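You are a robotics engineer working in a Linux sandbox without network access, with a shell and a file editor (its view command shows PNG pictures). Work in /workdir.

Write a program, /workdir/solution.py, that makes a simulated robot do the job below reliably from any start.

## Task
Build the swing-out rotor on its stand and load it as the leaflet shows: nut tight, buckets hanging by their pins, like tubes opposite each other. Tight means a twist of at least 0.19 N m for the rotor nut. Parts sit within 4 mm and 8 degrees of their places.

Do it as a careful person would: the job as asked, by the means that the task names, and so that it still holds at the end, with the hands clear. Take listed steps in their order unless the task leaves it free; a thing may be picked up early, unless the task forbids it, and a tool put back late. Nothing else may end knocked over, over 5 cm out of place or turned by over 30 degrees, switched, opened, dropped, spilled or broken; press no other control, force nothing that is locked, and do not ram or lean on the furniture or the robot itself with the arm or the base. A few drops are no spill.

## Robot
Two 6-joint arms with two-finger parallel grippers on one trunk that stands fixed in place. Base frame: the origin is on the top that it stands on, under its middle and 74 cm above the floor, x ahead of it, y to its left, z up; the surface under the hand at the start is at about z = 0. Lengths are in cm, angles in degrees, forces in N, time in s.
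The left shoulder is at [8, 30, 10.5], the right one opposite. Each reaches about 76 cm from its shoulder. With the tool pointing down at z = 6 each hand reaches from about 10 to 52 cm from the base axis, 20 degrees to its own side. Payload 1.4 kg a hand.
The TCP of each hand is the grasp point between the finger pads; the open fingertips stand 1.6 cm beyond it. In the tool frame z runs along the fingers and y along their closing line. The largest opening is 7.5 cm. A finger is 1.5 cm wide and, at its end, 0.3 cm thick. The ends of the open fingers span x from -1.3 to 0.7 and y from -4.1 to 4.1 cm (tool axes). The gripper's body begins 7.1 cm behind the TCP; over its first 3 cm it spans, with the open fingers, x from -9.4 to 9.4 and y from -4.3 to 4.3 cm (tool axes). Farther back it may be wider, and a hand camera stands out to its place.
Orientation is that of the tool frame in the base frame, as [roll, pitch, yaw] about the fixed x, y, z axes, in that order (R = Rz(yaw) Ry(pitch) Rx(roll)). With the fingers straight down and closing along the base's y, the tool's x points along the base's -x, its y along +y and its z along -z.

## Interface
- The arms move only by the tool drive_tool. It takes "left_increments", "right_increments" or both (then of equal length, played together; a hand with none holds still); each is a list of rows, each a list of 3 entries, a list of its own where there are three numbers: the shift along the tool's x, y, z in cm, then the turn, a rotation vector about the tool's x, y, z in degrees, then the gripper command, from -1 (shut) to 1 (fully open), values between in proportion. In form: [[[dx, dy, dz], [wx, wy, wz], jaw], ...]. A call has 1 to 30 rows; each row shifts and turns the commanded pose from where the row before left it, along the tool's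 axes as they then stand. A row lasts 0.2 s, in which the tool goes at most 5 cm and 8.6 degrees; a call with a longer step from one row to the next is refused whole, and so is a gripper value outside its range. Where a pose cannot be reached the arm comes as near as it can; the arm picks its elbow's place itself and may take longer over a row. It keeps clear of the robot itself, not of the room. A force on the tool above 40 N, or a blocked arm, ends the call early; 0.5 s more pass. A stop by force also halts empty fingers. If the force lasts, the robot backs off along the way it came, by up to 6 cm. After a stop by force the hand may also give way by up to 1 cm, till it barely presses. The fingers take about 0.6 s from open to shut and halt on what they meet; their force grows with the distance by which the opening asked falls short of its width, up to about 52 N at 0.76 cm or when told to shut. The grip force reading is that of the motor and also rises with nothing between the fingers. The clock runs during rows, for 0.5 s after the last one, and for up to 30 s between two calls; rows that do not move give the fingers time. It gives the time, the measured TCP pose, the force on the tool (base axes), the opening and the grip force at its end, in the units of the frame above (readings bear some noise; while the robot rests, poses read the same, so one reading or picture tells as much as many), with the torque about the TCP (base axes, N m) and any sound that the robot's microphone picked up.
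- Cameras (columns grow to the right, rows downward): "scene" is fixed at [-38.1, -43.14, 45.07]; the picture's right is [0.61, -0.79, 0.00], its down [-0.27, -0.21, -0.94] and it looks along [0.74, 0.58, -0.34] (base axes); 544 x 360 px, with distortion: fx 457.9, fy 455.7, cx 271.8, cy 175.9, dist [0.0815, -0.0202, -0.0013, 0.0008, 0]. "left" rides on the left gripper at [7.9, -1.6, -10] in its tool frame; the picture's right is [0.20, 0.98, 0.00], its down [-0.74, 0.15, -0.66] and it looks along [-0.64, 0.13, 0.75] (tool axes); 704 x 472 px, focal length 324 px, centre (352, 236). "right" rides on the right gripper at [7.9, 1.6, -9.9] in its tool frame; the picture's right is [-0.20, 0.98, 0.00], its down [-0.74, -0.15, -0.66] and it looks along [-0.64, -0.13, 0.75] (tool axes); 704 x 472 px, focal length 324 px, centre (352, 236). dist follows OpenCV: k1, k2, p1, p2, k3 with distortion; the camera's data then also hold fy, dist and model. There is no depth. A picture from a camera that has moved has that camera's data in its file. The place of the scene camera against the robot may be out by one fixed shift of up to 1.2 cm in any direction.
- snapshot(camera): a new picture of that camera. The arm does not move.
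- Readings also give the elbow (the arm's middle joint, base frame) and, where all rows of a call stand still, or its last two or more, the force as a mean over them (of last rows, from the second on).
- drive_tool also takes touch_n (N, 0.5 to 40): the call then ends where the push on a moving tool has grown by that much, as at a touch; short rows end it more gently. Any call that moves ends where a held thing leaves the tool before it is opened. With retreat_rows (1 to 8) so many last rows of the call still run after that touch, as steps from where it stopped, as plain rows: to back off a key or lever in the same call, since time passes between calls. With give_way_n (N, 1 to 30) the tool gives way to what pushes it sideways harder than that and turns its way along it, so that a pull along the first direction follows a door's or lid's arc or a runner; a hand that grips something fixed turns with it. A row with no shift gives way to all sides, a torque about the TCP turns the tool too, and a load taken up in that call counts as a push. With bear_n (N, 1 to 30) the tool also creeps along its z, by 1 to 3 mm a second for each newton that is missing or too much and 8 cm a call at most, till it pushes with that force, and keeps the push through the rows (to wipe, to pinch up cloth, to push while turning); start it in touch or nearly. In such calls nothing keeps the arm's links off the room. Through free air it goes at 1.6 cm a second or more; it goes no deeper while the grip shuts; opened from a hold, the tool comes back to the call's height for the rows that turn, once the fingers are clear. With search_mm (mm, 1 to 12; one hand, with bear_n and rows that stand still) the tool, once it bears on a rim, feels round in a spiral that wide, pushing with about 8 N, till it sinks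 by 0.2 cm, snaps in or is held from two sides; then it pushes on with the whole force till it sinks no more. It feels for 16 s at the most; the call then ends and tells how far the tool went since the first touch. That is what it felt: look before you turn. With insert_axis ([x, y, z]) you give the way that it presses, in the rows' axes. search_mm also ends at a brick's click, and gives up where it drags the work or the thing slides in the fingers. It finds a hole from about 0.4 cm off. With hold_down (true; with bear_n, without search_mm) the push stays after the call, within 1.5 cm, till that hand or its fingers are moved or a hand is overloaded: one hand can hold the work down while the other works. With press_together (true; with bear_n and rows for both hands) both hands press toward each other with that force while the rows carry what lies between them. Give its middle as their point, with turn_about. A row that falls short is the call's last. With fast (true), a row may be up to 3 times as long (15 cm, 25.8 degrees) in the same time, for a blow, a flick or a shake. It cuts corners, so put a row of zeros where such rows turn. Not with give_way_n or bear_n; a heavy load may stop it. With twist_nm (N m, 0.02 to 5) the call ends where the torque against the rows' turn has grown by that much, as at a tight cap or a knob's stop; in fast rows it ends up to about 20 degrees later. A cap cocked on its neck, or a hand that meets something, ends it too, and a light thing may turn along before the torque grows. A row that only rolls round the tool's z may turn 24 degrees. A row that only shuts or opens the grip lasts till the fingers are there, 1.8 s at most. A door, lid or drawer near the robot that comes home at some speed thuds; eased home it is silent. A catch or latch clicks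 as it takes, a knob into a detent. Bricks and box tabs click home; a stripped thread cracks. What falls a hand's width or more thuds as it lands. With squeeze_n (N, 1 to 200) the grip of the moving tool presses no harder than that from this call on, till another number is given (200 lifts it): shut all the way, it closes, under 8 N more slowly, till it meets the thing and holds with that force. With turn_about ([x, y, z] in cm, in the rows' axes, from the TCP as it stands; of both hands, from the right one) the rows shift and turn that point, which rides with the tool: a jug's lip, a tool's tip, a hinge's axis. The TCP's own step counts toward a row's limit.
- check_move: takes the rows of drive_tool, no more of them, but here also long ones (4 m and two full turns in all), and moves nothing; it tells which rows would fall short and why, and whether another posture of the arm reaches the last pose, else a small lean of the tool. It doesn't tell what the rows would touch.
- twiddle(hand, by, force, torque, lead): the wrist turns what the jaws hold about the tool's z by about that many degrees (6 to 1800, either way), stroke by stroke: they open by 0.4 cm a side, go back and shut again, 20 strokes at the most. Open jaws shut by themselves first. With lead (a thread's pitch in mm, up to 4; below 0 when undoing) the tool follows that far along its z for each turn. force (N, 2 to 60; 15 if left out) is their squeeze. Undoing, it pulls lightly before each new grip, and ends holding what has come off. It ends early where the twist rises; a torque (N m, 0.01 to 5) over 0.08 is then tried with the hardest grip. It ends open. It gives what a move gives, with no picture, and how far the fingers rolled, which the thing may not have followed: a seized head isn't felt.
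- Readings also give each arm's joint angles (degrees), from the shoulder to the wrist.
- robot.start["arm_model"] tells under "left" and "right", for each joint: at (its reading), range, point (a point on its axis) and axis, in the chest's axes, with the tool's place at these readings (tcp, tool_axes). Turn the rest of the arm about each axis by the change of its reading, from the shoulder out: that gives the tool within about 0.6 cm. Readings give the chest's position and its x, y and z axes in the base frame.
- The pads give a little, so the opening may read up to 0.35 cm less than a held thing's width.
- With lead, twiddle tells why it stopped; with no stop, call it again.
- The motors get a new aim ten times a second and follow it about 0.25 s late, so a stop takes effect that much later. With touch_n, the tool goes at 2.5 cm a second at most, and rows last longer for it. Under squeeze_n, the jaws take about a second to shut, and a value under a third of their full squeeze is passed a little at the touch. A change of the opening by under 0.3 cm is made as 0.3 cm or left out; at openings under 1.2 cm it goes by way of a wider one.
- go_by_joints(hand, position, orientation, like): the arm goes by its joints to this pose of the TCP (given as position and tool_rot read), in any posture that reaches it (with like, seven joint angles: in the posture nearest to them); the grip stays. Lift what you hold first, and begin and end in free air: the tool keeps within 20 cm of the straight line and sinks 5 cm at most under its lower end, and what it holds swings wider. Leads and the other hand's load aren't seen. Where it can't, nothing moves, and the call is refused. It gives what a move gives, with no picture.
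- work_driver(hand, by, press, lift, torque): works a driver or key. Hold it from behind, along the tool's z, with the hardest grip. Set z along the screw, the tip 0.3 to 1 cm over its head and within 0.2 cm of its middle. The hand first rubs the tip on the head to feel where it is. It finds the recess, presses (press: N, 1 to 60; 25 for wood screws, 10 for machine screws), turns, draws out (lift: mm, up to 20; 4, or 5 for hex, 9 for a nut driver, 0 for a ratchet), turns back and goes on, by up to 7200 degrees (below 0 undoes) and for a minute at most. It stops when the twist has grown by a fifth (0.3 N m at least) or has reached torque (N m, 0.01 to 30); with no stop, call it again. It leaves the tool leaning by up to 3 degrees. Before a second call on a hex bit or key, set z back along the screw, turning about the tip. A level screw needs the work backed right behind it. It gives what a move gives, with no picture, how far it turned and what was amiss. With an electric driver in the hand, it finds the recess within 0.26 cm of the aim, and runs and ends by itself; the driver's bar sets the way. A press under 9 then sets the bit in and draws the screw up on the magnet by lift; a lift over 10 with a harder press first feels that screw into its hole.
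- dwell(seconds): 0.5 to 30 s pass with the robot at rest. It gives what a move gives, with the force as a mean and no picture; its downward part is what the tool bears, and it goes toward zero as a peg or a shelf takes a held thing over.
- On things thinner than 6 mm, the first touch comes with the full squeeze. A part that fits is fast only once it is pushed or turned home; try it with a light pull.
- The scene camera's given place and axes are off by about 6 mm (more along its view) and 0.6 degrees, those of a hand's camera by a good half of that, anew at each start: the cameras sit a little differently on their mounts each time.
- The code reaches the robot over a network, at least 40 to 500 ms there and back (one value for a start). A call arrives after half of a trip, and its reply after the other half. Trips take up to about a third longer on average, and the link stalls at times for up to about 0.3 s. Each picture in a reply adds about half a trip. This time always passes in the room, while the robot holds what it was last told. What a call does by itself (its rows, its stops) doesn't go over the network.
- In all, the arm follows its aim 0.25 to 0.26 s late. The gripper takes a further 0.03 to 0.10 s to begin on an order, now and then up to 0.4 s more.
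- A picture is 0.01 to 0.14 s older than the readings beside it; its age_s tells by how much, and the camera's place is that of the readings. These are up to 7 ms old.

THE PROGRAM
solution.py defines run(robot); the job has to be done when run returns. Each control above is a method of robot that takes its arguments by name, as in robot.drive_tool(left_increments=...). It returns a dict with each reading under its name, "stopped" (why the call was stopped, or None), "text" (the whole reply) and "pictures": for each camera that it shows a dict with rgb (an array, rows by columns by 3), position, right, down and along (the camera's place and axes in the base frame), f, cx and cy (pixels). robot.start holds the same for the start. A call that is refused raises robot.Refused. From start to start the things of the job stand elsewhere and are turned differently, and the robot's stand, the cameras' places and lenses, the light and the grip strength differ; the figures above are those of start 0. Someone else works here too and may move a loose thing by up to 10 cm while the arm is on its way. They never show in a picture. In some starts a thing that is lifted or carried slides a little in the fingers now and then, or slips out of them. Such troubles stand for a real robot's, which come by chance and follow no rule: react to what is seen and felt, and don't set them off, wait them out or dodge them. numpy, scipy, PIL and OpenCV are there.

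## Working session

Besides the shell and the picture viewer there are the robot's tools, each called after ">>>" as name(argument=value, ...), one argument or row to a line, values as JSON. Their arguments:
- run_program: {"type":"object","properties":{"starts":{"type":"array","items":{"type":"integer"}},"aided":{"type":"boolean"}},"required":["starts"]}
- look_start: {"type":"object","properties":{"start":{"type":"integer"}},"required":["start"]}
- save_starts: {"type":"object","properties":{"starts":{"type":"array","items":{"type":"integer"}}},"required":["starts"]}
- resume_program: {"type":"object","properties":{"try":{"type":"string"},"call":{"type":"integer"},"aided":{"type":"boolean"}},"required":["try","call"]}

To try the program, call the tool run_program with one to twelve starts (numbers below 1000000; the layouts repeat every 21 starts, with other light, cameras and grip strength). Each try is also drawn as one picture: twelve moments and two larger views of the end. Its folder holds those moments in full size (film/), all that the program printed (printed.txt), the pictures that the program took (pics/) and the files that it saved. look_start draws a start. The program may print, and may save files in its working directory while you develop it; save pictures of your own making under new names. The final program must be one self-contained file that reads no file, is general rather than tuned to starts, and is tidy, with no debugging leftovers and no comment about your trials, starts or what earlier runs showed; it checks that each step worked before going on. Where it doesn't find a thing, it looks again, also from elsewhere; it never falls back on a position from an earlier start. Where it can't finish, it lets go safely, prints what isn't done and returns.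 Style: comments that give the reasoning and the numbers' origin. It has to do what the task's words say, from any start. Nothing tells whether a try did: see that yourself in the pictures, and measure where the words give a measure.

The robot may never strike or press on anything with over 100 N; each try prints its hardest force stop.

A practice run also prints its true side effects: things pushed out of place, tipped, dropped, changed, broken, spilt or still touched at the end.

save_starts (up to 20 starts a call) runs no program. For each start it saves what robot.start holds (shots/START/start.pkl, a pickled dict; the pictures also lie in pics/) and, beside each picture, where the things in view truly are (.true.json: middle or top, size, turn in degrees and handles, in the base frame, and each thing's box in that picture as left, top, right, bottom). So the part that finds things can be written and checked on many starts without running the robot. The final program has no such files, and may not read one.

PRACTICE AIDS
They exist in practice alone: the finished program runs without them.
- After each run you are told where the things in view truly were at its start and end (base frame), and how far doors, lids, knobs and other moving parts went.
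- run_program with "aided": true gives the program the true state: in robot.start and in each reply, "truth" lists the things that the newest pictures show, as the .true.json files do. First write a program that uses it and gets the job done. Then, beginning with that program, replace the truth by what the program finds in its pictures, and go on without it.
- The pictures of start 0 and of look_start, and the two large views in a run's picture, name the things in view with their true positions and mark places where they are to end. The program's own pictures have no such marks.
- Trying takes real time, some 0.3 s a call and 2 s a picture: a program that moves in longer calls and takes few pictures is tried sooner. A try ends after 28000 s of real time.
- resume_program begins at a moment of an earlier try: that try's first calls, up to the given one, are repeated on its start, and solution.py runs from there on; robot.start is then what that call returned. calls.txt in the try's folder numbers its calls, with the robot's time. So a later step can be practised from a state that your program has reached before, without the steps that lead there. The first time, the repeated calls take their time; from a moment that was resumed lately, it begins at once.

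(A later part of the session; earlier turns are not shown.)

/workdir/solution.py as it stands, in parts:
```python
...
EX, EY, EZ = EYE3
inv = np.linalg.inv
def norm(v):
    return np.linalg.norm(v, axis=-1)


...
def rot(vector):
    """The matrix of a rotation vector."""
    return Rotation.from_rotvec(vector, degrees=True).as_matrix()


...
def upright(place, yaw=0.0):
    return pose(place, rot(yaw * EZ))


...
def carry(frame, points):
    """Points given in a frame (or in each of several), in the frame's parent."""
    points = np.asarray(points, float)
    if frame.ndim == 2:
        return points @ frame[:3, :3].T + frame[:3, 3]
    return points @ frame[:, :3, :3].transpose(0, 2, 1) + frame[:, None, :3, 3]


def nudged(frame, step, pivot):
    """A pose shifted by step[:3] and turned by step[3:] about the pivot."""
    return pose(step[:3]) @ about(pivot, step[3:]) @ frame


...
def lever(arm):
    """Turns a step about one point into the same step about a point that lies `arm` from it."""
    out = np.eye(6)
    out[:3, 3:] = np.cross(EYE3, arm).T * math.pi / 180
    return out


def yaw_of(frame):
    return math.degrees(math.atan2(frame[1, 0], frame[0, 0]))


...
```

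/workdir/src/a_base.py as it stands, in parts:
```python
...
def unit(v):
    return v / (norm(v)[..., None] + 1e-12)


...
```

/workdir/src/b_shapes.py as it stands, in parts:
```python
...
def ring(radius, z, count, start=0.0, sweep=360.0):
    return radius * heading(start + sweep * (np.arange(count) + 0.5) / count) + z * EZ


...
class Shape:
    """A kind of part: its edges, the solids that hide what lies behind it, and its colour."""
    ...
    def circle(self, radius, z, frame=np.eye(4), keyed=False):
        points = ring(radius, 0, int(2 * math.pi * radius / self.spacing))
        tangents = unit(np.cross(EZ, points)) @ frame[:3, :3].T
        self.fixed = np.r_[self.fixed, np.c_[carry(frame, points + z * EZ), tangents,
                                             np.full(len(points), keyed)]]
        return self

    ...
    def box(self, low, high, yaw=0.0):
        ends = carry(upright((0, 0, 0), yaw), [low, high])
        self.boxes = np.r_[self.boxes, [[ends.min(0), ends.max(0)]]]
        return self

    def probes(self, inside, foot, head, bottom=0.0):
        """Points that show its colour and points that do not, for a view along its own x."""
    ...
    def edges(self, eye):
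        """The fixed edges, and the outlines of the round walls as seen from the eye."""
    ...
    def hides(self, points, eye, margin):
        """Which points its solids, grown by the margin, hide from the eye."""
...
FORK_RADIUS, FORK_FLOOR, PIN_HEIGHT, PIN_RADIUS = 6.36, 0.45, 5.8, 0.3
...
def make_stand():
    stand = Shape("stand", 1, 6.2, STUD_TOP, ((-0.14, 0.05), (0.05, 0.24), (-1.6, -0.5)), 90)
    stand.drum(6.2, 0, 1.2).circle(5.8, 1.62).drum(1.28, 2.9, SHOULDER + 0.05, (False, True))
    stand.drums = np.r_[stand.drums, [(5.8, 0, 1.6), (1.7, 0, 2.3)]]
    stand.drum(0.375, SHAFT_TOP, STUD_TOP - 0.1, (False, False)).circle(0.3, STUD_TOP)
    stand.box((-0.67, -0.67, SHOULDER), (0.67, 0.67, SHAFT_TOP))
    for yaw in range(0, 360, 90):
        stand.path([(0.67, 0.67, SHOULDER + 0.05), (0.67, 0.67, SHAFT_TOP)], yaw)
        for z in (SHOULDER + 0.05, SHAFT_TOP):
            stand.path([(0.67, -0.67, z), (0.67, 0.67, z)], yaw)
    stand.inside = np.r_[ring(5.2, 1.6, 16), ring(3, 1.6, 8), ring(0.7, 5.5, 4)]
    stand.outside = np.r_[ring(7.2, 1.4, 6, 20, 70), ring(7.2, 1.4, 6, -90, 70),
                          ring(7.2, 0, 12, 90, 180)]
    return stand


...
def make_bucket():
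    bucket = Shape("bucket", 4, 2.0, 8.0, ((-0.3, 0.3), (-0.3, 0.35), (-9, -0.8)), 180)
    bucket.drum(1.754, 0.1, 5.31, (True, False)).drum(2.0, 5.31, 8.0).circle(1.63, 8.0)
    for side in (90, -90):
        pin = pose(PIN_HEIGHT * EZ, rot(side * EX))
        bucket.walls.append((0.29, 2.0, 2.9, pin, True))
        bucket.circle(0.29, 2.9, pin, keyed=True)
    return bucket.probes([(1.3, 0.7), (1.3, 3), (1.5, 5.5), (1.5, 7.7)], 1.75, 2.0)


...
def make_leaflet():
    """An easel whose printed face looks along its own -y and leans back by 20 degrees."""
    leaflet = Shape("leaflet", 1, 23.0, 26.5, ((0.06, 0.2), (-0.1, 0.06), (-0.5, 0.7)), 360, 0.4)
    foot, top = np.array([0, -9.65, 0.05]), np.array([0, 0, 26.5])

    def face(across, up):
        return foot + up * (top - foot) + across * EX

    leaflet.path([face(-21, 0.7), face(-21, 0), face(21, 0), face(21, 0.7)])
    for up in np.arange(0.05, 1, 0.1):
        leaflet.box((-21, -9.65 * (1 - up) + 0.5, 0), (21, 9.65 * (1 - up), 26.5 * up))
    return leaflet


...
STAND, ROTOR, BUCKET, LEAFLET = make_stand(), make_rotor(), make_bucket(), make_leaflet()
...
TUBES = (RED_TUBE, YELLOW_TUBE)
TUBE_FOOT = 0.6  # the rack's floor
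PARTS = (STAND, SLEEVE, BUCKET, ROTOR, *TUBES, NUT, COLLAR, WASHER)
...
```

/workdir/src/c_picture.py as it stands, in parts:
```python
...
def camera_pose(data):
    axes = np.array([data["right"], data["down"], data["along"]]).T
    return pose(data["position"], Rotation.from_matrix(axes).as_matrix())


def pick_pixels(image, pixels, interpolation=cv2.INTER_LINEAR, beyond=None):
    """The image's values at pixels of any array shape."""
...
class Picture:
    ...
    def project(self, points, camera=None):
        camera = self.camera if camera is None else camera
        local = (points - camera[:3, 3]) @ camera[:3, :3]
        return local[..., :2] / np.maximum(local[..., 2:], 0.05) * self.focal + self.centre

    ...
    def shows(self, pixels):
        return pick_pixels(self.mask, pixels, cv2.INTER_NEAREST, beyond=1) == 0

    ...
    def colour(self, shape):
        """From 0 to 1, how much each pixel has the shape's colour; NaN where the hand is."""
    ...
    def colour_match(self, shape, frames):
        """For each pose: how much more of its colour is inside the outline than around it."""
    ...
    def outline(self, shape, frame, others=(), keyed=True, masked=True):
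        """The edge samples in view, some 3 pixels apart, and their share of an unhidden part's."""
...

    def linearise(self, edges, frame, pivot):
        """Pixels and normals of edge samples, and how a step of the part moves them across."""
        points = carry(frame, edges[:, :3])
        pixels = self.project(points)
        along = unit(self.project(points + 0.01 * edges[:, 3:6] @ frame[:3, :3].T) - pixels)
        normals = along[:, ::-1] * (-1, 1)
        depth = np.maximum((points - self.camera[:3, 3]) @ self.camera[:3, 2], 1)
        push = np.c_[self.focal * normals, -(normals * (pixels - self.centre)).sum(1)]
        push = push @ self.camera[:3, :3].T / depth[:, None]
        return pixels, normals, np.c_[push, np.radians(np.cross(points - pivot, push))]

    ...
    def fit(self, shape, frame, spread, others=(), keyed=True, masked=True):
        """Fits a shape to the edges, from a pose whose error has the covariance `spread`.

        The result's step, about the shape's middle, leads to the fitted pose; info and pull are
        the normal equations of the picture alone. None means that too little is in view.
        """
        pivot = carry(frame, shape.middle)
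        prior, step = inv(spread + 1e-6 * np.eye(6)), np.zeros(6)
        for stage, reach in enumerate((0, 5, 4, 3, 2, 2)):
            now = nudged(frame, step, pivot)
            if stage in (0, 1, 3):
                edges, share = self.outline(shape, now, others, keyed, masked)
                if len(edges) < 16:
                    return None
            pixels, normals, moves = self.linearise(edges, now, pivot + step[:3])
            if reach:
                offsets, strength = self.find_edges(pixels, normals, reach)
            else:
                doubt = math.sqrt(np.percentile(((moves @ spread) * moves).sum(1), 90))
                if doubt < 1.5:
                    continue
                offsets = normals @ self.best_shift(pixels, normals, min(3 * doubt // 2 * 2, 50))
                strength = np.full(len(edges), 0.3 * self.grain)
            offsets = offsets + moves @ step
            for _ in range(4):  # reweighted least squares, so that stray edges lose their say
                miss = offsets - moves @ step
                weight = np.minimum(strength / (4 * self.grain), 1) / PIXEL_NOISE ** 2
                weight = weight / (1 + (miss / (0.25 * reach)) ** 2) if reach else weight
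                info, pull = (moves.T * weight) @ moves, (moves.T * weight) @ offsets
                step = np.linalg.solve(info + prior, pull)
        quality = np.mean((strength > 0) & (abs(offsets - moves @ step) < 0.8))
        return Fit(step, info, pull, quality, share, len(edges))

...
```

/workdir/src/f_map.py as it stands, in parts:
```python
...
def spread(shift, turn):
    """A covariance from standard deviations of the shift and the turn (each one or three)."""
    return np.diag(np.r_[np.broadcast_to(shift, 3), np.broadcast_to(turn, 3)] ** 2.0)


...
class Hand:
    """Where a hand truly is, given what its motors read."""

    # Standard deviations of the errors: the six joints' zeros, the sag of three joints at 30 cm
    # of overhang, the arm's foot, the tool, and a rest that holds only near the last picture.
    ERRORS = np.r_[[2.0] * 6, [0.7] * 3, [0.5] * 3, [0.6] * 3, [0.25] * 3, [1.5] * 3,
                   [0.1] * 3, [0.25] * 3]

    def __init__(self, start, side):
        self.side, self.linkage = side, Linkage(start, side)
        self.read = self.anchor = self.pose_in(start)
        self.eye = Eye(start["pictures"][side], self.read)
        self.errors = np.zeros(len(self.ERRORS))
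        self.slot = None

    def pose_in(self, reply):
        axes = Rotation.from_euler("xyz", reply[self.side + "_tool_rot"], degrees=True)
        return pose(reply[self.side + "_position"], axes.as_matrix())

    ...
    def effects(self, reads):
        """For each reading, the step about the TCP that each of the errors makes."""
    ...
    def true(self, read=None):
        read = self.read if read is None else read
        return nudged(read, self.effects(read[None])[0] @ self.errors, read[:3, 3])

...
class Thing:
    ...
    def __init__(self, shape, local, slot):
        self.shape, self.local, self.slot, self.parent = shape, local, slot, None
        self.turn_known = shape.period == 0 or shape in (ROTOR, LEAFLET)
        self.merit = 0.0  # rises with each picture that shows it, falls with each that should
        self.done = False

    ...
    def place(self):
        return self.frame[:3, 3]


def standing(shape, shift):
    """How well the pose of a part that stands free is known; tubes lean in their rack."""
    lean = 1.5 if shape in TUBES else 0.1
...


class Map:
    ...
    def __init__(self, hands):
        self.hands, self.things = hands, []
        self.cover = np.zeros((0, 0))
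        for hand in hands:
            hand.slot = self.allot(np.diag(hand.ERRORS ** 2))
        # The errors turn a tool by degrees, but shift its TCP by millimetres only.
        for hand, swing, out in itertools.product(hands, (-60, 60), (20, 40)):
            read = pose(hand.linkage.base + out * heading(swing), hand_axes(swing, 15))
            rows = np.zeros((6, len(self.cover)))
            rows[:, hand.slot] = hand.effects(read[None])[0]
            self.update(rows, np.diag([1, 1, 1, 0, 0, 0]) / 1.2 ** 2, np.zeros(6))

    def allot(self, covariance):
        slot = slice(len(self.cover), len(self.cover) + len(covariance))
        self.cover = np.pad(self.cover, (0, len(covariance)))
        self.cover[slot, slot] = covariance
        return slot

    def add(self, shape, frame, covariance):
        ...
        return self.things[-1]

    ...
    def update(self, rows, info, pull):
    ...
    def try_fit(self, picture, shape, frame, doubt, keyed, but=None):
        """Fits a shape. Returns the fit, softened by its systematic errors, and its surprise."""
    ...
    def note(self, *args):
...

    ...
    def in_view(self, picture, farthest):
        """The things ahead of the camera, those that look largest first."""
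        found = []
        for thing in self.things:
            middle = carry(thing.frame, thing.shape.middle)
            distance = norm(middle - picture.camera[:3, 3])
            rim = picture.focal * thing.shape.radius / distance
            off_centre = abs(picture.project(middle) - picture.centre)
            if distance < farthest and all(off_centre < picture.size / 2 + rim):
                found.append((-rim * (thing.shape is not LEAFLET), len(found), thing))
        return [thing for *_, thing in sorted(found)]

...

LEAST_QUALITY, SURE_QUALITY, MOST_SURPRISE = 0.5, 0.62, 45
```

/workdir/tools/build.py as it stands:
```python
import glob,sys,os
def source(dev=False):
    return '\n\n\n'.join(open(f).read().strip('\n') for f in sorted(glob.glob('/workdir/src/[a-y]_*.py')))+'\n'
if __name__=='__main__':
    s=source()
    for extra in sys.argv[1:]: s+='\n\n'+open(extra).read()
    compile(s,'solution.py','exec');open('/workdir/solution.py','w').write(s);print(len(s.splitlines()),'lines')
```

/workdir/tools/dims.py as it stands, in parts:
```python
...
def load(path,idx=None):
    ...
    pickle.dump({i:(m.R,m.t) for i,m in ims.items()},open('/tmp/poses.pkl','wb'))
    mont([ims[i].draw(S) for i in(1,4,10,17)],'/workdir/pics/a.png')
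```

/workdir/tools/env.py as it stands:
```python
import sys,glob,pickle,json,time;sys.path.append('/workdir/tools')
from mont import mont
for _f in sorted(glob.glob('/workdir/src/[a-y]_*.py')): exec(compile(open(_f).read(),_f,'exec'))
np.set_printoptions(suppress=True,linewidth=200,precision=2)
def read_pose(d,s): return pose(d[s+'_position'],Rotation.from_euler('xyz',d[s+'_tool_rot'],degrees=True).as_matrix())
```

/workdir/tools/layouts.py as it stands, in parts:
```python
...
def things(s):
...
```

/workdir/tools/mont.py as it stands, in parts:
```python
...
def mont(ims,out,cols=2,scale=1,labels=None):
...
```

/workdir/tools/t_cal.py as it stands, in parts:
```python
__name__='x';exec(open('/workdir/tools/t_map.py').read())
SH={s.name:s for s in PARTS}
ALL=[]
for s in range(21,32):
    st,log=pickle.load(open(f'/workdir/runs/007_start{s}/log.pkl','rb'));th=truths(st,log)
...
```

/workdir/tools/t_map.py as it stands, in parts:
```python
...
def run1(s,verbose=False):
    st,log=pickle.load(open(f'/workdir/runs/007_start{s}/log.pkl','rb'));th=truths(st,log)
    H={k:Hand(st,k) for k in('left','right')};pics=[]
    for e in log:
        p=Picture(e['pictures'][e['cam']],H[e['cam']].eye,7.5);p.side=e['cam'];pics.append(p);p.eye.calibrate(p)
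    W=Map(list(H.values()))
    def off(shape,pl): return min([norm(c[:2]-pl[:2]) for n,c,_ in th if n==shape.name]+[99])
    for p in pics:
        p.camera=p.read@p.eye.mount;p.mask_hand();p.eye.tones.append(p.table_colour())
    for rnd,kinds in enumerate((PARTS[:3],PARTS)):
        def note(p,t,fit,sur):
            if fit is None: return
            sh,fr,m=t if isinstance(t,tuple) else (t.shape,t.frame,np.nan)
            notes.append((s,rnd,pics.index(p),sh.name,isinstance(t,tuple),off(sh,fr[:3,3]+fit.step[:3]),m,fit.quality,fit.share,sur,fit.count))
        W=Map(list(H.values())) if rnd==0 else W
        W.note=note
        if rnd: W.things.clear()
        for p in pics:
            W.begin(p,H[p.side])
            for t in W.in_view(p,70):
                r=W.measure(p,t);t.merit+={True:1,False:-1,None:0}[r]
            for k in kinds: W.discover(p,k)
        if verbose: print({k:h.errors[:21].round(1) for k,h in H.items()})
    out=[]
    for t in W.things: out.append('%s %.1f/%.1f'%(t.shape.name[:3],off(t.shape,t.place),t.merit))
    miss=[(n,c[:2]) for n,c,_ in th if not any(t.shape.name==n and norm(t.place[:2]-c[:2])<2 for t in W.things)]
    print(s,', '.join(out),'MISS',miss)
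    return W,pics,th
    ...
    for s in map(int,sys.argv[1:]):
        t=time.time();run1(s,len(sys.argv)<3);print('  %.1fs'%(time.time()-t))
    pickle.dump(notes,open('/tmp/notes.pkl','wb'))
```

```bash
cd /workdir; python3 - <<'E'
s=open('src/f_map.py').read()
a=s.index("    ERRORS = np.r_");b=s.index("    def __init__(self, start, side):")
s=s[:a]+"""    ERRORS = np.r_[0.6, 0.6, 0.6, 2.4, 2.0, 2.4, [0.35] * 3, 2.0, 2.0, 1.0, 0.4, 0.9, 0.3,
                   [0.15] * 3, [0.5] * 3, [0.08] * 3, [0.2] * 3]

"""+s[b:]
a=s.index("        # The errors turn a tool by degrees");b=s.index("    def allot")
s=s[:a]+"""        for hand in hands:  # at the start pose they turn the tool, but hardly shift the TCP
            rows = np.zeros((6, len(self.cover)))
            rows[:, hand.slot] = hand.effects(hand.home[None])[0]
            self.update(rows, np.diag([1, 1, 1, 0, 0, 0]) / 0.35 ** 2, np.zeros(6))

"""+s[b:]
s=s.replace("self.read = self.anchor = self.pose_in(start)","self.read = self.anchor = self.home = self.pose_in(start)")
open('src/f_map.py','w').write(s)
E
sed -i 's/^for s in range(21,32)/for s in (24,28,31)/' tools/t_cal.py; python3 tools/t_cal.py | head -9; python3 tools/t_map.py 21 22 23 24 25 26 27 28 29 30 31
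```

```text
24 l [ 0.3  0.1 -0.2  6.1 -0.9 -1.2  0.  -0.  -0.2] [ 2.2 -0.1 -0.7  0.2 -0.6  0.1 -0.   0.  -0.1  0.1  0.4 -0.1] [-0.3 -0.2 -0.4 -1.1  5.8  1.4]
24 r [ 0.1  0.2 -0.1 -1.7 -0.5  2.9 -0.   0.  -0.1] [-0.9 -0.2 -0.   0.  -0.7  0.  -0.1  0.1 -0.   0.3  0.3  0.1] [-0.1 -0.   0.4  0.1 -2.1 -3. ]
   rest [0.01 0.01 0.01 0.04 0.02 0.03]
28 l [-0.5  0.1  0.1  1.5  2.9 -0.2 -0.1 -0.1 -0.1] [ 0.5 -0.4 -0.3  0.  -1.  -0.1 -0.   0.  -0.  -0.1  0.1 -0. ] [-0.2  0.1  0.   2.9  1.   0.3]
28 r [ 0.1  0.   0.4  0.6 -0.8 -1.1 -0.2 -0.1 -0.2] [ 0.2  0.2 -0.  -0.1 -1.2  0.  -0.1  0.   0.1  0.1  0.4 -0.1] [-0.2 -0.1  0.2 -1.2  0.5  1. ]
   rest [0.01 0.01 0.01 0.04 0.02 0.03]
31 l [ 0.2  0.4  0.   1.4 -1.2  3.6 -0.1 -0.  -0.1] [ 0.5 -0.1 -0.4  0.1 -1.2  0.  -0.1 -0.  -0.   0.   0.3  0.2] [-0.  -0.1 -0.  -0.1  1.1 -3.7]
31 r [-0.  -0.6  0.3 -2.9  0.5  0.3 -0.4 -0.3 -0.5] [-1.1 -0.2  0.4 -0.6 -0.5 -0.   0.   0.   0.1  0.  -0.1  0. ] [-0.1  0.   0.5 -0.  -3.  -0.2]
   rest [0.01 0.   0.01 0.02 0.03 0.03]
21 buc 1.2/3.9, buc 1.1/3.8, buc 1.0/3.7, rot 0.8/3.9, was 34.6/-0.4, buc 0.9/1.8, buc 1.0/0.7, sle 0.9/2.9, sle 0.4/4.8, yel 0.7/6.9, nut 99.0/3.7, was 0.6/2.8, sle 0.3/3.9, yel 0.8/2.9, col 0.5/3.8, sle 0.6/2.9, red 0.9/4.8, red 0.9/3.9, yel 0.9/0.8 MISS [('stand', array([35.1, 18.9]))]
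  7.3s
22 buc 0.7/2.7, buc 1.0/3.7, buc 1.3/3.7, col 0.9/6.8, sta 0.9/5.6, sle 1.1/3.9, sle 2.1/5.6, rot 0.5/3.9, sle 1.0/2.8, yel 1.4/5.9, yel 1.7/4.8, sle 1.3/2.9, buc 1.1/5.7, red 1.7/1.8, red 1.7/4.7, nut 1.0/0.7, red 1.8/0.7, was 1.7/0.8, yel 1.5/1.6 MISS [('sleeve', array([ 43.1, -39. ]))]
  7.0s
23 buc 0.7/2.8, buc 0.6/4.8, buc 0.5/1.7, buc 0.7/1.8, sle 0.7/6.8, yel 0.6/1.7, col 0.2/3.8, was 0.3/4.9, sle 0.1/1.9, sle 0.1/0.8, yel 0.6/5.8, yel 0.3/2.8, nut 99.0/1.7, red 0.5/3.7, was 57.8/0.7, sta 0.3/1.6, red 0.7/2.8, sle 0.1/0.8, rot 0.2/1.7 MISS []
  6.7s
24 sta 0.6/5.7, buc 1.0/2.8, buc 1.0/4.8, buc 0.7/4.8, rot 0.8/4.9, sle 0.8/3.8, sle 0.7/4.9, buc 0.6/5.8, was 0.8/2.9, sle 0.5/2.9, nut 99.0/1.8, sle 0.6/3.9, yel 0.5/4.8, sle 0.5/0.8, red 0.5/2.6, red 0.6/2.8, yel 0.5/2.9, col 0.8/0.9, was 29.6/-0.4 MISS []
  7.1s
25 buc 0.6/2.8, buc 1.1/3.8, buc 0.9/2.8, sta 0.6/6.7, sle 0.7/4.9, sle 1.0/3.8, buc 0.8/3.7, was 0.5/4.9, red 1.1/5.8, red 1.0/2.6, yel 0.8/5.8, yel 1.0/4.8, nut 0.6/1.7, sle 0.8/1.9, sle 0.7/2.9, red 1.2/2.7, col 1.0/3.8, rot 0.4/1.7, yel 1.0/0.8, red 1.1/0.7 MISS [('tube holder', array([ 46.1, -11.5]))]
  6.6s
26 buc 0.3/4.8, buc 0.5/0.8, buc 0.5/0.7, rot 0.1/4.9, buc 0.3/1.8, sle 0.2/3.9, sle 0.4/3.9, buc 0.2/3.8, col 0.2/4.0, sle 0.2/5.9, yel 0.5/4.9, yel 0.3/3.9, nut 0.4/2.8, sle 0.3/3.9, red 0.5/2.9, yel 1.4/2.6, red 0.3/0.7, yel 0.2/1.8, was 0.4/1.9, red 0.6/2.8 MISS [('stand', array([33.1, 14.1]))]
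  6.8s
27 sta 0.3/3.6, buc 0.7/3.7, buc 0.8/2.8, buc 0.7/4.8, buc 1.0/3.8, rot 0.6/4.8, was 0.4/5.8, sle 0.1/3.9, sle 0.3/2.9, nut 0.2/3.7, sle 0.5/4.9, sle 0.2/1.8, red 0.4/3.7, yel 0.5/3.7, yel 0.2/4.7, sle 0.4/0.8, was 31.7/1.7, was 14.8/-1.3, sle 0.2/0.8, sle 0.5/0.9, red 0.5/1.8, was 30.5/0.6 MISS [('collar', array([18.4, 24.1]))]
  7.2s
28 buc 0.8/4.8, buc 0.9/3.8, buc 0.6/1.7, rot 0.6/4.9, buc 0.8/2.8, sle 0.4/4.8, col 0.6/4.8, sle 0.5/1.9, sle 0.7/3.9, nut 0.7/3.7, sle 0.7/3.9, yel 1.0/3.8, yel 1.1/3.9, red 1.1/2.7, red 1.0/2.8, yel 0.9/1.8, was 0.8/0.9, sta 0.6/0.7 MISS [('tube holder', array([ 39.4, -13.3]))]
  7.1s
29 buc 1.1/3.7, rot 0.4/3.8, sle 0.7/3.9, sle 0.4/3.9, sle 0.5/4.9, red 0.7/3.7, col 0.3/4.9, sle 0.8/1.8, nut 99.0/0.8, buc 0.8/4.7, buc 1.1/2.7, red 0.9/1.7, yel 0.9/1.8, yel 0.8/2.7, buc 0.7/1.7, was 1.1/4.0, yel 0.8/0.8, buc 0.8/0.9 MISS [('stand', array([39.4, 22.1]))]
  7.1s
30 buc 0.4/1.8, buc 0.4/3.8, rot 0.1/2.9, sle 0.3/2.8, buc 0.3/2.8, yel 0.5/7.9, yel 0.3/4.8, nut 0.5/3.7, col 0.0/3.8, sle 0.3/1.9, sle 0.7/1.9, red 0.3/4.8, red 0.5/4.8, was 0.2/3.9, sta 0.2/2.7, sle 0.6/3.9, red 0.4/0.6, yel 0.4/0.9 MISS [('bucket', array([12.3, 42.4])), ('leaflet', array([63.6, 13.4])), ('tube holder', array([38.6, -2.5]))]
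  7.0s
31 buc 0.7/3.8, buc 0.5/4.9, rot 0.4/4.9, sta 0.3/5.7, buc 0.6/3.8, nut 99.0/4.8, was 0.2/3.9, yel 0.5/3.7, yel 0.5/5.9, sle 0.2/0.9, sle 0.3/2.9, sle 0.4/3.9, red 0.6/1.9, red 0.6/3.8, sle 0.8/3.9, red 0.5/1.7, yel 0.5/0.9, col 0.2/1.8 MISS [('bucket', array([15.4, 45. ]))]
  6.7s
```

```bash
cd /workdir
python3 - <<'E'
s=open('src/f_map.py').read()
a=s.index("        found = []\n        for _ in range(shape.count + 5):");b=s.index("LEAST_QUALITY, SURE_QUALITY")
s=s[:a]+'''        rows = self.rows(picture.hand, eye)
        camera_doubt = rows @ self.cover @ rows.T
        matches[self.taken(shape, frames[:, :3, 3])] = 0
        found = []
        for _ in range(shape.count + 5):
            if matches.max() < 0.4:
                break
            frame = frames[matches.argmax()]
            matches[norm(frames[:, :3, 3] - frame[:3, 3]) < max(2, shape.radius)] = 0
            pivot = carry(frame, shape.middle)
            doubt = (lever(shape.middle) @ standing(shape, 0.6) @ lever(shape.middle).T
                     + lever(pivot - eye) @ camera_doubt @ lever(pivot - eye).T)
            fit, surprise = self.try_fit(picture, shape, frame, doubt, shape is ROTOR)
            if fit is None:
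                continue
            fitted = nudged(frame, fit.step, pivot)
            match = picture.colour_match(shape, fitted[None])[0]
            self.note(picture, (shape, frame, match), fit, surprise)
            if (fit.share > 0.5 and fit.quality > LEAST_QUALITY and fit.quality + match > 1.25
                    and surprise < MOST_SURPRISE / 2 and not self.taken(shape, fitted[:3, 3])):
                thing = self.add(shape, frame, standing(shape, 5))
                rows = self.rows(thing, pivot) - self.rows(picture.hand, pivot)
                self.update(rows, fit.info, fit.pull)
                picture.camera = picture.hand.true() @ picture.hand.eye.mount
                thing.merit = fit.quality * match
                found.append(thing)
        return found

    def taken(self, shape, places):
        """Whether a part at these places would stand where the map has another."""
        taken = np.zeros(places.shape[:-1], bool)
        for thing in self.things:
            if thing.shape is LEAFLET:
                taken |= (abs(carry(inv(thing.frame), places)[..., :2]) < (21, 9.6)).all(-1)
            elif thing.shape is not RACK and thing.parent is None:
                room = 0.75 * (min(thing.shape.radius, 6) + min(shape.radius, 6))
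                taken |= norm(places[..., :2] - thing.place[:2]) < room
        return taken

    def find_leaflet(self, pictures):
        """Finds the leaflet's lower edge, where paper meets table in the view from above."""
        paper, weight = np.zeros((2, len(TABLE_GRID)))
        for picture in pictures:
            tint = pick_pixels(picture.colour(LEAFLET), picture.project(TABLE_GRID),
                               cv2.INTER_NEAREST, beyond=math.nan)
            paper += np.nan_to_num(2 * tint - 1)
            weight += np.isfinite(tint)
        paper = (paper / (weight + 0.2)).reshape(len(TABLE_X), -1).astype(np.float32)
        around = np.moveaxis(np.mgrid[-27:27.1:0.5, -27:27.1:0.5], 0, -1)
        best = 0.0, None
        for yaw in np.arange(-150, -30, 2.0):  # it faces the robot, more or less
            x, y = np.moveaxis(around @ rot(yaw * EZ)[:2, :2], -1, 0)
            on = (abs(x) < 21) & (y > -9.65) & (y < -7)
            off = (abs(x) < 24) & (y > -12) & (y < -7) & ~on
            merit = cv2.filter2D(paper, -1, (on / on.sum() - off / off.sum()).astype(np.float32))
            if merit.max() > best[0]:
                best = merit.max(), upright(TABLE_GRID[merit.argmax()], yaw)
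        self.note(None, ("leaflet", *best), None, 0)
        if best[0] > 0.7:
            self.add(LEAFLET, best[1], spread((1.5, 0.7, 0.02), (0.5, 0.1, 2)))


LEAST_QUALITY, MOST_SURPRISE = 0.5, 45
'''
open('src/f_map.py','w').write(s)
s=open('src/b_shapes.py').read()
s=s.replace("TUBE_FOOT = 0.6  # the rack's floor","TUBE_FOOT, TUBE_SPACING = 0.6, 4.4  # in the rack\nRACK = Shape(\"rack\", 1, 9.5, 7.0).box((-9, -3.1, 0), (9, 3.1, 7))")
s=s.replace("    return bucket.probes(","    bucket.box((-0.18, -2.85, PIN_HEIGHT - 0.18), (0.18, 2.85, PIN_HEIGHT + 0.18))\n    return bucket.probes(")
open('src/b_shapes.py','w').write(s)
s=open('tools/t_map.py').read()
s=s.replace("        if rnd: W.things.clear()\n","        if rnd:\n            W.things.clear();W.note=lambda p,t,*a:print('   ',t[0],'%.2f'%t[1],t[2][:2,3],yaw_of(t[2]),[x[1:] for x in th if x[0]=='leaflet']);W.find_leaflet(pics);W.note=note\n")
s=s.replace("for t in W.things: out.append(","for t in W.things:\n      if t.shape is LEAFLET: out.append('leaf %s %.1f m%.0f'%(t.place[:2],yaw_of(t.frame),t.merit))\n      elif off(t.shape,t.place)>2.3 and off(t.shape,t.place)<98: out.append(").replace("norm(t.place[:2]-c[:2])<2 for t in W.things)]","norm(t.place[:2]-c[:2])<2.3 for t in W.things) and n!='tube holder']")
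s=s.replace("print(s,', '.join(out),'MISS',miss)","print(s,len(W.things),', '.join(out),'MISS',miss)").replace(";print('  %.1fs'%(time.time()-t))","")
open('tools/t_map.py','w').write(s)
E
python3 tools/t_map.py 21 22 23 24 25 26 27 28 29 30 31; python3 - <<'E'
import json,glob
for s in range(11):
    for f in glob.glob(f'/workdir/shots/{s}/pics/*.true.json'):
        d=json.load(open(f)); d=d if isinstance(d,list) else list(d.values())[0]
        L=[(x['centre'] if 'centre' in x else x,x.get('yaw')) for x in d if x['name']=='leaflet']
        if L: print(s,L);break
E
```

```text
    leaflet 0.83 [-7.   7.5] -88.0 []
21 18 leaf [-7.   7.5] -88.0 m0, was 34.0/-2.6 MISS [('stand', array([35.1, 18.9]))]
    leaflet 0.95 [-7. -9.] -89.99999999999999 []
22 19 leaf [-7. -9.] -90.0 m0, red 39.7/-4.5 MISS []
    leaflet 0.47 [-7. 33.] -53.99999999999999 []
23 20 was 23.2/-3.5, yel 54.8/0.4, yel 54.8/0.4 MISS []
    leaflet 0.54 [61.5 24.5] -88.0 []
24 18 red 37.6/-0.5 MISS []
    leaflet 0.94 [-7. -8.] -89.99999999999999 []
25 18 leaf [-7. -8.] -90.0 m0 MISS []
    leaflet 1.02 [-7.  -7.5] -89.99999999999999 []
26 19 leaf [-7.  -7.5] -90.0 m0, red 43.2/-4.5 MISS []
    leaflet 0.91 [-7.  9.] -88.0 []
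27 17 leaf [-7.  9.] -88.0 m0 MISS [('collar', array([18.4, 24.1]))]
    leaflet 0.59 [60.  9.] -84.0 []
28 17  MISS []
    leaflet 0.43 [-8.5 30. ] -52.0 []
29 18 red 52.1/-1.5 MISS []
    leaflet 0.96 [-7.5 -7.5] -89.99999999999999 [(array([63.6, 13.4, 13.3]), -93.0)]
30 18 leaf [-7.5 -7.5] -90.0 m0, red 42.1/-1.5 MISS [('bucket', array([12.3, 42.4])), ('leaflet', array([63.6, 13.4]))]
    leaflet 0.83 [-7. -8.] -88.0 []
31 20 leaf [-7. -8.] -88.0 m0, red 46.0/-2.5, red 47.2/0.4 MISS []Traceback (most recent call last):
  File "<stdin>", line 5, in <module>
TypeError: 'float' object is not iterable
```

```bash
cd /workdir; python3 - <<'E'
import sys
__name__='x'
exec(open('/workdir/tools/t_map.py').read())
ims=[]
for s,i in ((30,6),(21,3),(27,3)):
    W,pics,th=run1(s)
    st,log=pickle.load(open(f'/workdir/runs/007_start{s}/log.pkl','rb'))
    p=pics[i];im=log[i]['pictures'][p.side]['rgb'].copy()
    if s==30:
        fr=upright((63.6,13.4,0),-93);e=LEAFLET.edges(np.zeros(3))
        for u in p.project(carry(fr,e[:,:3])): cv2.circle(im,tuple(u.round().astype(int)),1,(255,0,255),-1)
        q=p.project(carry(fr,[(x,-9.65*(1-u),26.5*u) for x in np.linspace(-19,19,30) for u in (0.04,0.1,0.2,0.3)]));q=q[p.shows(q)]
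        print(np.percentile(pick_pixels(p.tone,q)-p.table_tone,[10,50,90],0).round(3))
    ims.append(im[::-1,::-1])
    print([(n[2],n[3],np.round(n[5:],2).tolist()) for n in notes if n[0]==s and n[1]==1 and n[4] and n[3]=={30:'x',21:'stand',27:'collar'}[s]][:6])
mont(ims,'pics/a.png',cols=2,scale=0.8)
E
```

```text
    leaflet 0.96 [-7.5 -7.5] -89.99999999999999 [(array([63.6, 13.4, 13.3]), -93.0)]
30 18 leaf [-7.5 -7.5] -90.0 m0, red 42.1/-1.5 MISS [('bucket', array([12.3, 42.4])), ('leaflet', array([63.6, 13.4]))]
[[ 0.05 -0.01 -0.44]
 [ 0.06  0.01  0.06]
 [ 0.07  0.03  0.23]]
[]
    leaflet 0.83 [-7.   7.5] -88.0 []
21 18 leaf [-7.   7.5] -88.0 m0, was 34.0/-2.6 MISS [('stand', array([35.1, 18.9]))]
[(0, 'stand', [1.15, 0.96, 0.49, 0.72, 24.38, 303.0]), (3, 'stand', [0.73, 0.95, 0.46, 0.87, 59.82, 360.0]), (5, 'stand', [0.51, nan, 0.52, 0.49, 88.78, 185.0]), (9, 'stand', [75.04, 0.2, 0.25, 0.53, 2.76, 135.0]), (12, 'stand', [1.75, 1.0, 0.57, 0.89, 80.7, 221.0]), (14, 'stand', [77.19, 0.42, 0.2, 1.0, 3.39, 248.0])]
    leaflet 0.91 [-7.  9.] -88.0 []
27 17 leaf [-7.  9.] -88.0 m0 MISS [('collar', array([18.4, 24.1]))]
[]
```

View /workdir/pics/a.png

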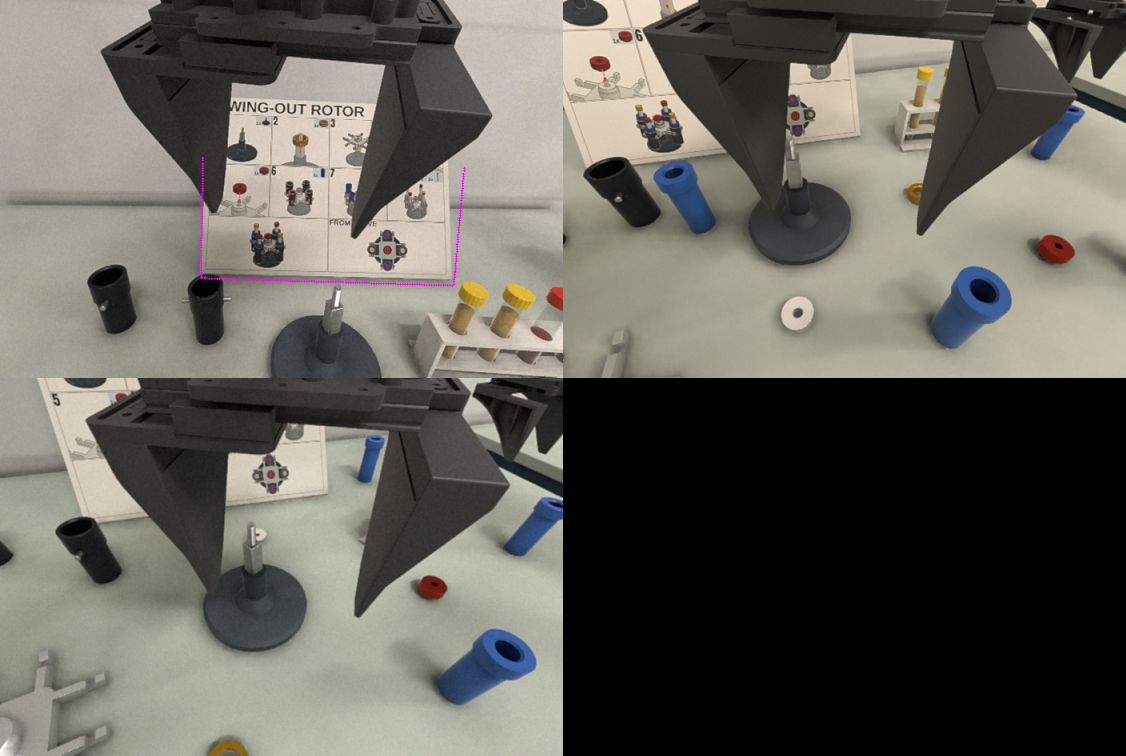

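```bash
cd /workdir; cat >> tools/env.py <<'E'
def overlay(p,rgb,items,sc=2,crop=None):
    im=cv2.resize(rgb,None,fx=sc,fy=sc,interpolation=cv2.INTER_CUBIC);allu=[]
    for shape,fr,keyed,col in items:
        e,_=p.outline(shape,fr,(),keyed);uv=(p.project(carry(fr,e[:,:3]))+0.5)*sc;allu.append(uv)
        for u in uv: cv2.circle(im,(int(u[0]),int(u[1])),1 if sc>2 else 0,col,-1)
    if crop:
        c=np.vstack(allu);c=(c.min(0)+c.max(0))/2;x,y=np.clip(c-crop/2,0,np.array(im.shape[1::-1])-crop).astype(int);im=im[y:y+crop,x:x+crop]
    return im[::-1,::-1]
E
python3 - <<'E'
import sys
__name__='x'
exec(open('/workdir/tools/t_map.py').read())
ims=[];st,log=pickle.load(open(f'/workdir/runs/007_start21/log.pkl','rb'))
orig=Map.try_fit
def tf(self,p,shape,frame,doubt,keyed,but=None):
    f,su=orig(self,p,shape,frame,doubt,keyed,but)
    if shape is STAND and f and norm(frame[:2,3]-(35,19))<4:
        e=[e for e in log if np.allclose(camera_pose(e['pictures'][e['cam']]),p.read@p.eye.given_mount)][0]
        print(frame[:3,3],f.step,'%.2f %.0f'%(f.quality,su),np.sqrt(np.diag(doubt)))
        ims.append(overlay(p,e['pictures'][e['cam']]['rgb'],[(shape,nudged(frame,f.step,carry(frame,shape.middle)),False,(255,0,255))],3,520))
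    return f,su
Map.try_fit=tf
run1(21)
mont(ims[:2]+ims[-3:-1],'pics/a.png',cols=2,scale=1)
E
```

```text
[33. 19.  0.] [ 0.27  0.51  0.77  0.41  0.3  -5.09] 0.60 9 [1.13 0.92 0.74 2.07 2.49 3.5 ]
[33.49 19.14  0.01] [ 0.63 -0.03 -0.38  0.19 -0.56  0.19] 0.47 13 [0.82 0.43 0.18 0.38 0.35 1.72]
[33.49 19.14  0.01] [ 1.81  0.09 -0.88  0.44  0.12  0.65] 0.71 25 [1.3  0.43 0.26 0.67 0.65 1.72]
[34.49 19.45  0.01] [ 0.23 -0.3   0.12 -0.22  0.11 -0.08] 0.79 11 [0.14 0.13 0.11 0.23 0.24 1.68]
[34.55 19.21  0.02] [ 0.34  0.6  -0.05 -0.17 -0.13 -0.28] 0.65 3 [1.04 0.46 0.52 0.69 0.51 2.66]
[34.63 19.2   0.02] [ 0.21  0.18 -0.07  0.16  0.23 -0.2 ] 0.71 2 [0.22 0.2  0.22 0.3  0.31 1.71]
    leaflet 0.83 [-7.   7.5] -88.0 []
[34. 19.  0.] [ 0.46  0.86  0.61  0.28 -0.01  0.55] 0.49 24 [0.64 0.63 0.13 0.26 0.26 2.43]
[34. 19.  0.] [ 0.54  0.37  0.29 -0.5  -1.47  3.13] 0.46 60 [0.63 0.62 0.08 0.18 0.18 2.42]
[35.  17.5  0. ] [ 0.61  1.41 -0.36  1.59  0.52 -1.87] 0.52 89 [0.62 0.62 0.08 0.18 0.16 2.42]
[34.5 19.   0. ] [-0.22 -1.65  1.01  0.84 -0.28  0.04] 0.57 81 [0.61 0.61 0.04 0.12 0.14 2.41]
21 18 leaf [-7.   7.5] -88.0 m0, was 34.0/-2.6 MISS [('stand', array([35.1, 18.9]))]
```

View /workdir/pics/a.png

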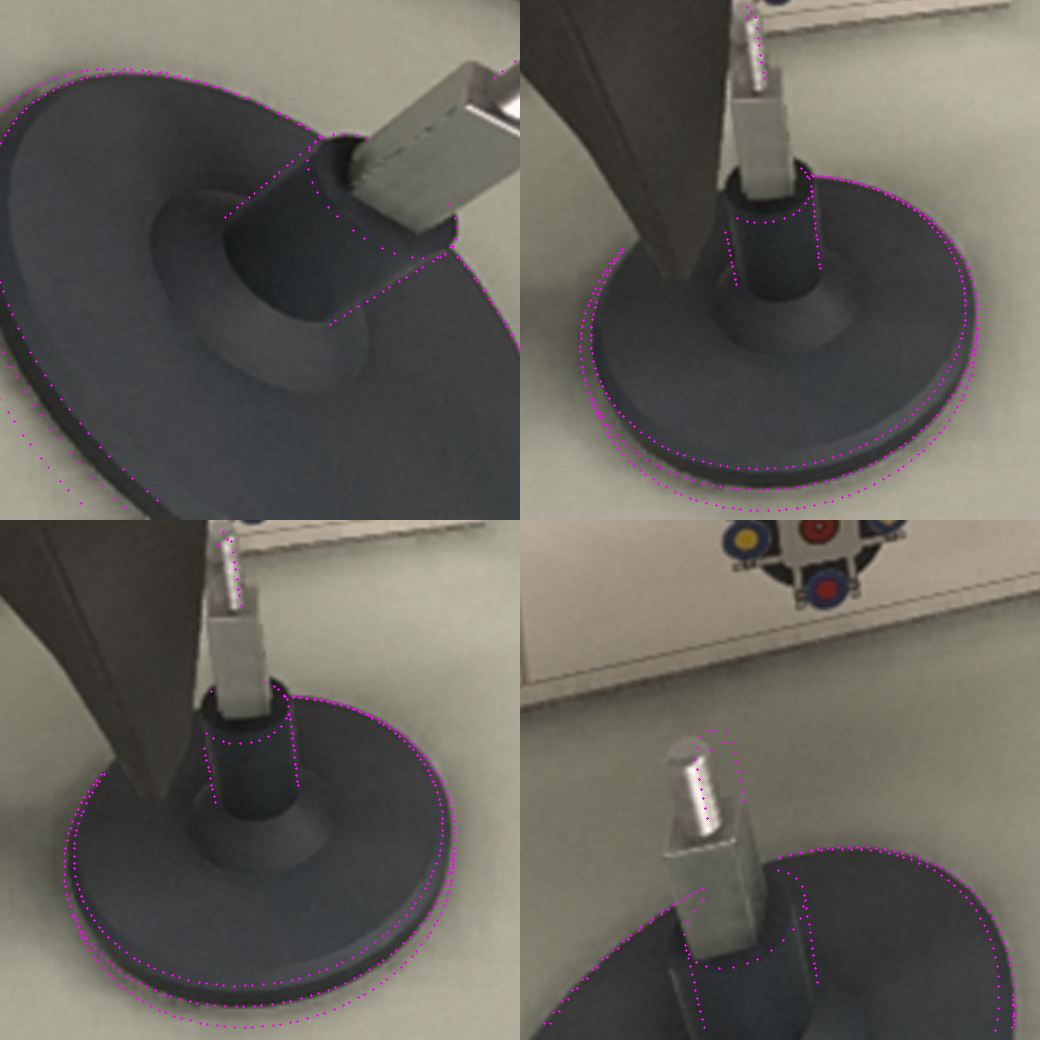

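```bash
cd /workdir; python3 - <<'E'
s=open('src/c_picture.py').read()
s=s.replace('''        for stage, reach in enumerate((0, 5, 4, 3, 2, 2)):
            now = nudged(frame, step, pivot)
            if stage in (0, 1, 3):
                edges, share = self.outline(shape, now, others, keyed, masked)
                if len(edges) < 16:
                    return None
''','''        for stage, reach in enumerate((0, 6, 4, 3, 2, 2)):
            now = nudged(frame, step, pivot)
            if stage in (0, 1, 3):
                edges, share = self.outline(shape, now, others, keyed, masked)
                if len(edges) < 16:
                    return None
                # Inner edges are faint and would catch on the outline while the pose is rough.
                outer = self.outermost(shape, edges, now)
                if stage < 3 and outer.mean() > 0.25:
                    edges = edges[outer]
''')
s=s.replace('''        quality = np.mean((strength > 0) & (abs(offsets - moves @ step) < 0.8))
''','''        quality = np.average((strength > 0) & (abs(offsets - moves @ step) < 0.8), weights=1 + outer)
''')
s=s.replace('''    def linearise(self''','''    def outermost(self, shape, edges, frame):
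        """Which edge samples have the background on one side."""
        eye = carry(inv(frame), self.camera[:3, 3])
        way = edges[:, :3] - eye
        aside = 1.5 * norm(way)[:, None] / self.focal * unit(np.cross(way, edges[:, 3:6]))
        return ~(shape.hides(eye + 3 * (way + aside), eye, 0)
                 & shape.hides(eye + 3 * (way - aside), eye, 0))

    def linearise(self''')
open('src/c_picture.py','w').write(s)
s=open('src/f_map.py').read()
s=s.replace('''            frame = frames[matches.argmax()]
            matches[norm(frames[:, :3, 3] - frame[:3, 3]) < max(2, shape.radius)] = 0
''','''            frame = frames[matches.argmax()].copy()
            close = norm(frames[:, :3, 3] - frame[:3, 3]) < max(2, shape.radius)
            frame[:3, 3] = frames[close & (matches > matches.max() - 0.04), :3, 3].mean(0)
            matches[close] = 0
''')
s=s.replace('''            merit = cv2.filter2D(paper, -1, (on / on.sum() - off / off.sum()).astype(np.float32))
''','''            on, off = (cv2.filter2D(paper, -1, np.float32(strip / strip.sum()),
                                    borderType=cv2.BORDER_CONSTANT) for strip in (on, off))
            merit = np.maximum(on, 0) * np.maximum(-off, 0)
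''').replace("if best[0] > 0.7:","if best[0] > 0.15:")
open('src/f_map.py','w').write(s)
s=open('src/b_shapes.py').read()
s=s.replace("((0.06, 0.2), (-0.1, 0.06), (-0.5, 0.7))","((0.032, 0.13), (-0.06, 0.05), (-0.6, 0.7))")
s=s.replace("ring(5.2, 1.6, 16)","ring(5.7, 1.2, 16)").replace("ring(7.2, 1.4, 6, 20, 70), ring(7.2, 1.4, 6, -90, 70)","ring(6.8, 1.4, 6, 20, 70), ring(6.8, 1.4, 6, -90, 70)").replace("ring(7.2, 0, 12, 90, 180)","ring(6.8, 0, 12, 90, 180)")
open('src/b_shapes.py','w').write(s)
E
python3 tools/t_map.py 21 22 23 24 25 26 27 28 29 30 31;  sed -i 's/^for s in (24,28,31)/for s in range(21,32)/' tools/t_cal.py; python3 tools/t_cal.py | tail -9
```

```text
    leaflet 0.60 [62.5 24.5] -96.00000000000001 []
21 18 leaf [62.67 24.55] -96.3 m5 MISS []
    leaflet 0.35 [68.  2.] -92.0 []
22 18 leaf [68.65  1.83] -90.7 m4 MISS []
    leaflet 0.38 [55. 25.] -82.0 []
23 19 leaf [54.51 24.12] -83.5 m3, was 22.6/-3.5, buc 83.4/-1.6 MISS [('rotor', array([19.9, 36.4]))]
    leaflet 0.58 [61.5 23.5] -88.0 []
24 20 leaf [61.24 23.84] -86.9 m5, red 37.2/-0.5, was 43.7/0.4 MISS []
    leaflet 0.32 [66.5  3.5] -96.00000000000001 []
25 17 leaf [66.4   0.85] -95.9 m4 MISS [('rotor', array([22. , 31.2]))]
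    leaflet 0.51 [65.  3.] -84.0 []
26 19 leaf [65.39  2.4 ] -84.1 m1 MISS []
    leaflet 0.52 [66. 17.] -94.0 []
27 18 leaf [66.09 17.57] -93.9 m4, was 20.7/-3.6 MISS [('collar', array([18.4, 24.1]))]
    leaflet 0.49 [59.5  8.5] -84.0 []
28 18 leaf [59.6   9.63] -82.9 m4 MISS []
    leaflet 0.42 [64.  1.] -126.0 []
29 18 leaf [67.12  3.64] -127.9 m8 MISS []
    leaflet 0.44 [65.  13.5] -92.0 [(array([63.6, 13.4, 13.3]), -93.0)]
30 17 leaf [65.03 13.49] -92.1 m6 MISS [('bucket', array([12.3, 42.4]))]
    leaflet 0.50 [67.  6.] -92.0 []
31 18 leaf [67.37  5.75] -92.7 m1 MISS []
stand 49 q [0.58 0.65 0.7  0.78] surprise [ 3.23  7.65 20.15]
sleeve 140 q [0.73 0.85 0.92 0.95] surprise [ 4.21 10.87 15.85]
bucket 127 q [0.7  0.79 0.84 0.89] surprise [ 6.47 15.31 25.02]
rotor 22 q [0.57 0.63 0.87 0.92] surprise [ 1.58  9.29 11.27]
red tube 87 q [0.57 0.65 0.74 0.85] surprise [ 4.77 10.77 18.32]
yellow tube 113 q [0.68 0.71 0.79 0.87] surprise [ 3.88  9.52 13.62]
nut 17 q [0.63 0.66 0.74 0.78] surprise [ 2.71  5.86 11.65]
collar 43 q [0.76 0.82 0.88 0.92] surprise [ 4.92 11.87 14.47]
washer 39 q [0.76 0.82 0.91 0.96] surprise [ 1.33  3.68 13.63]
```

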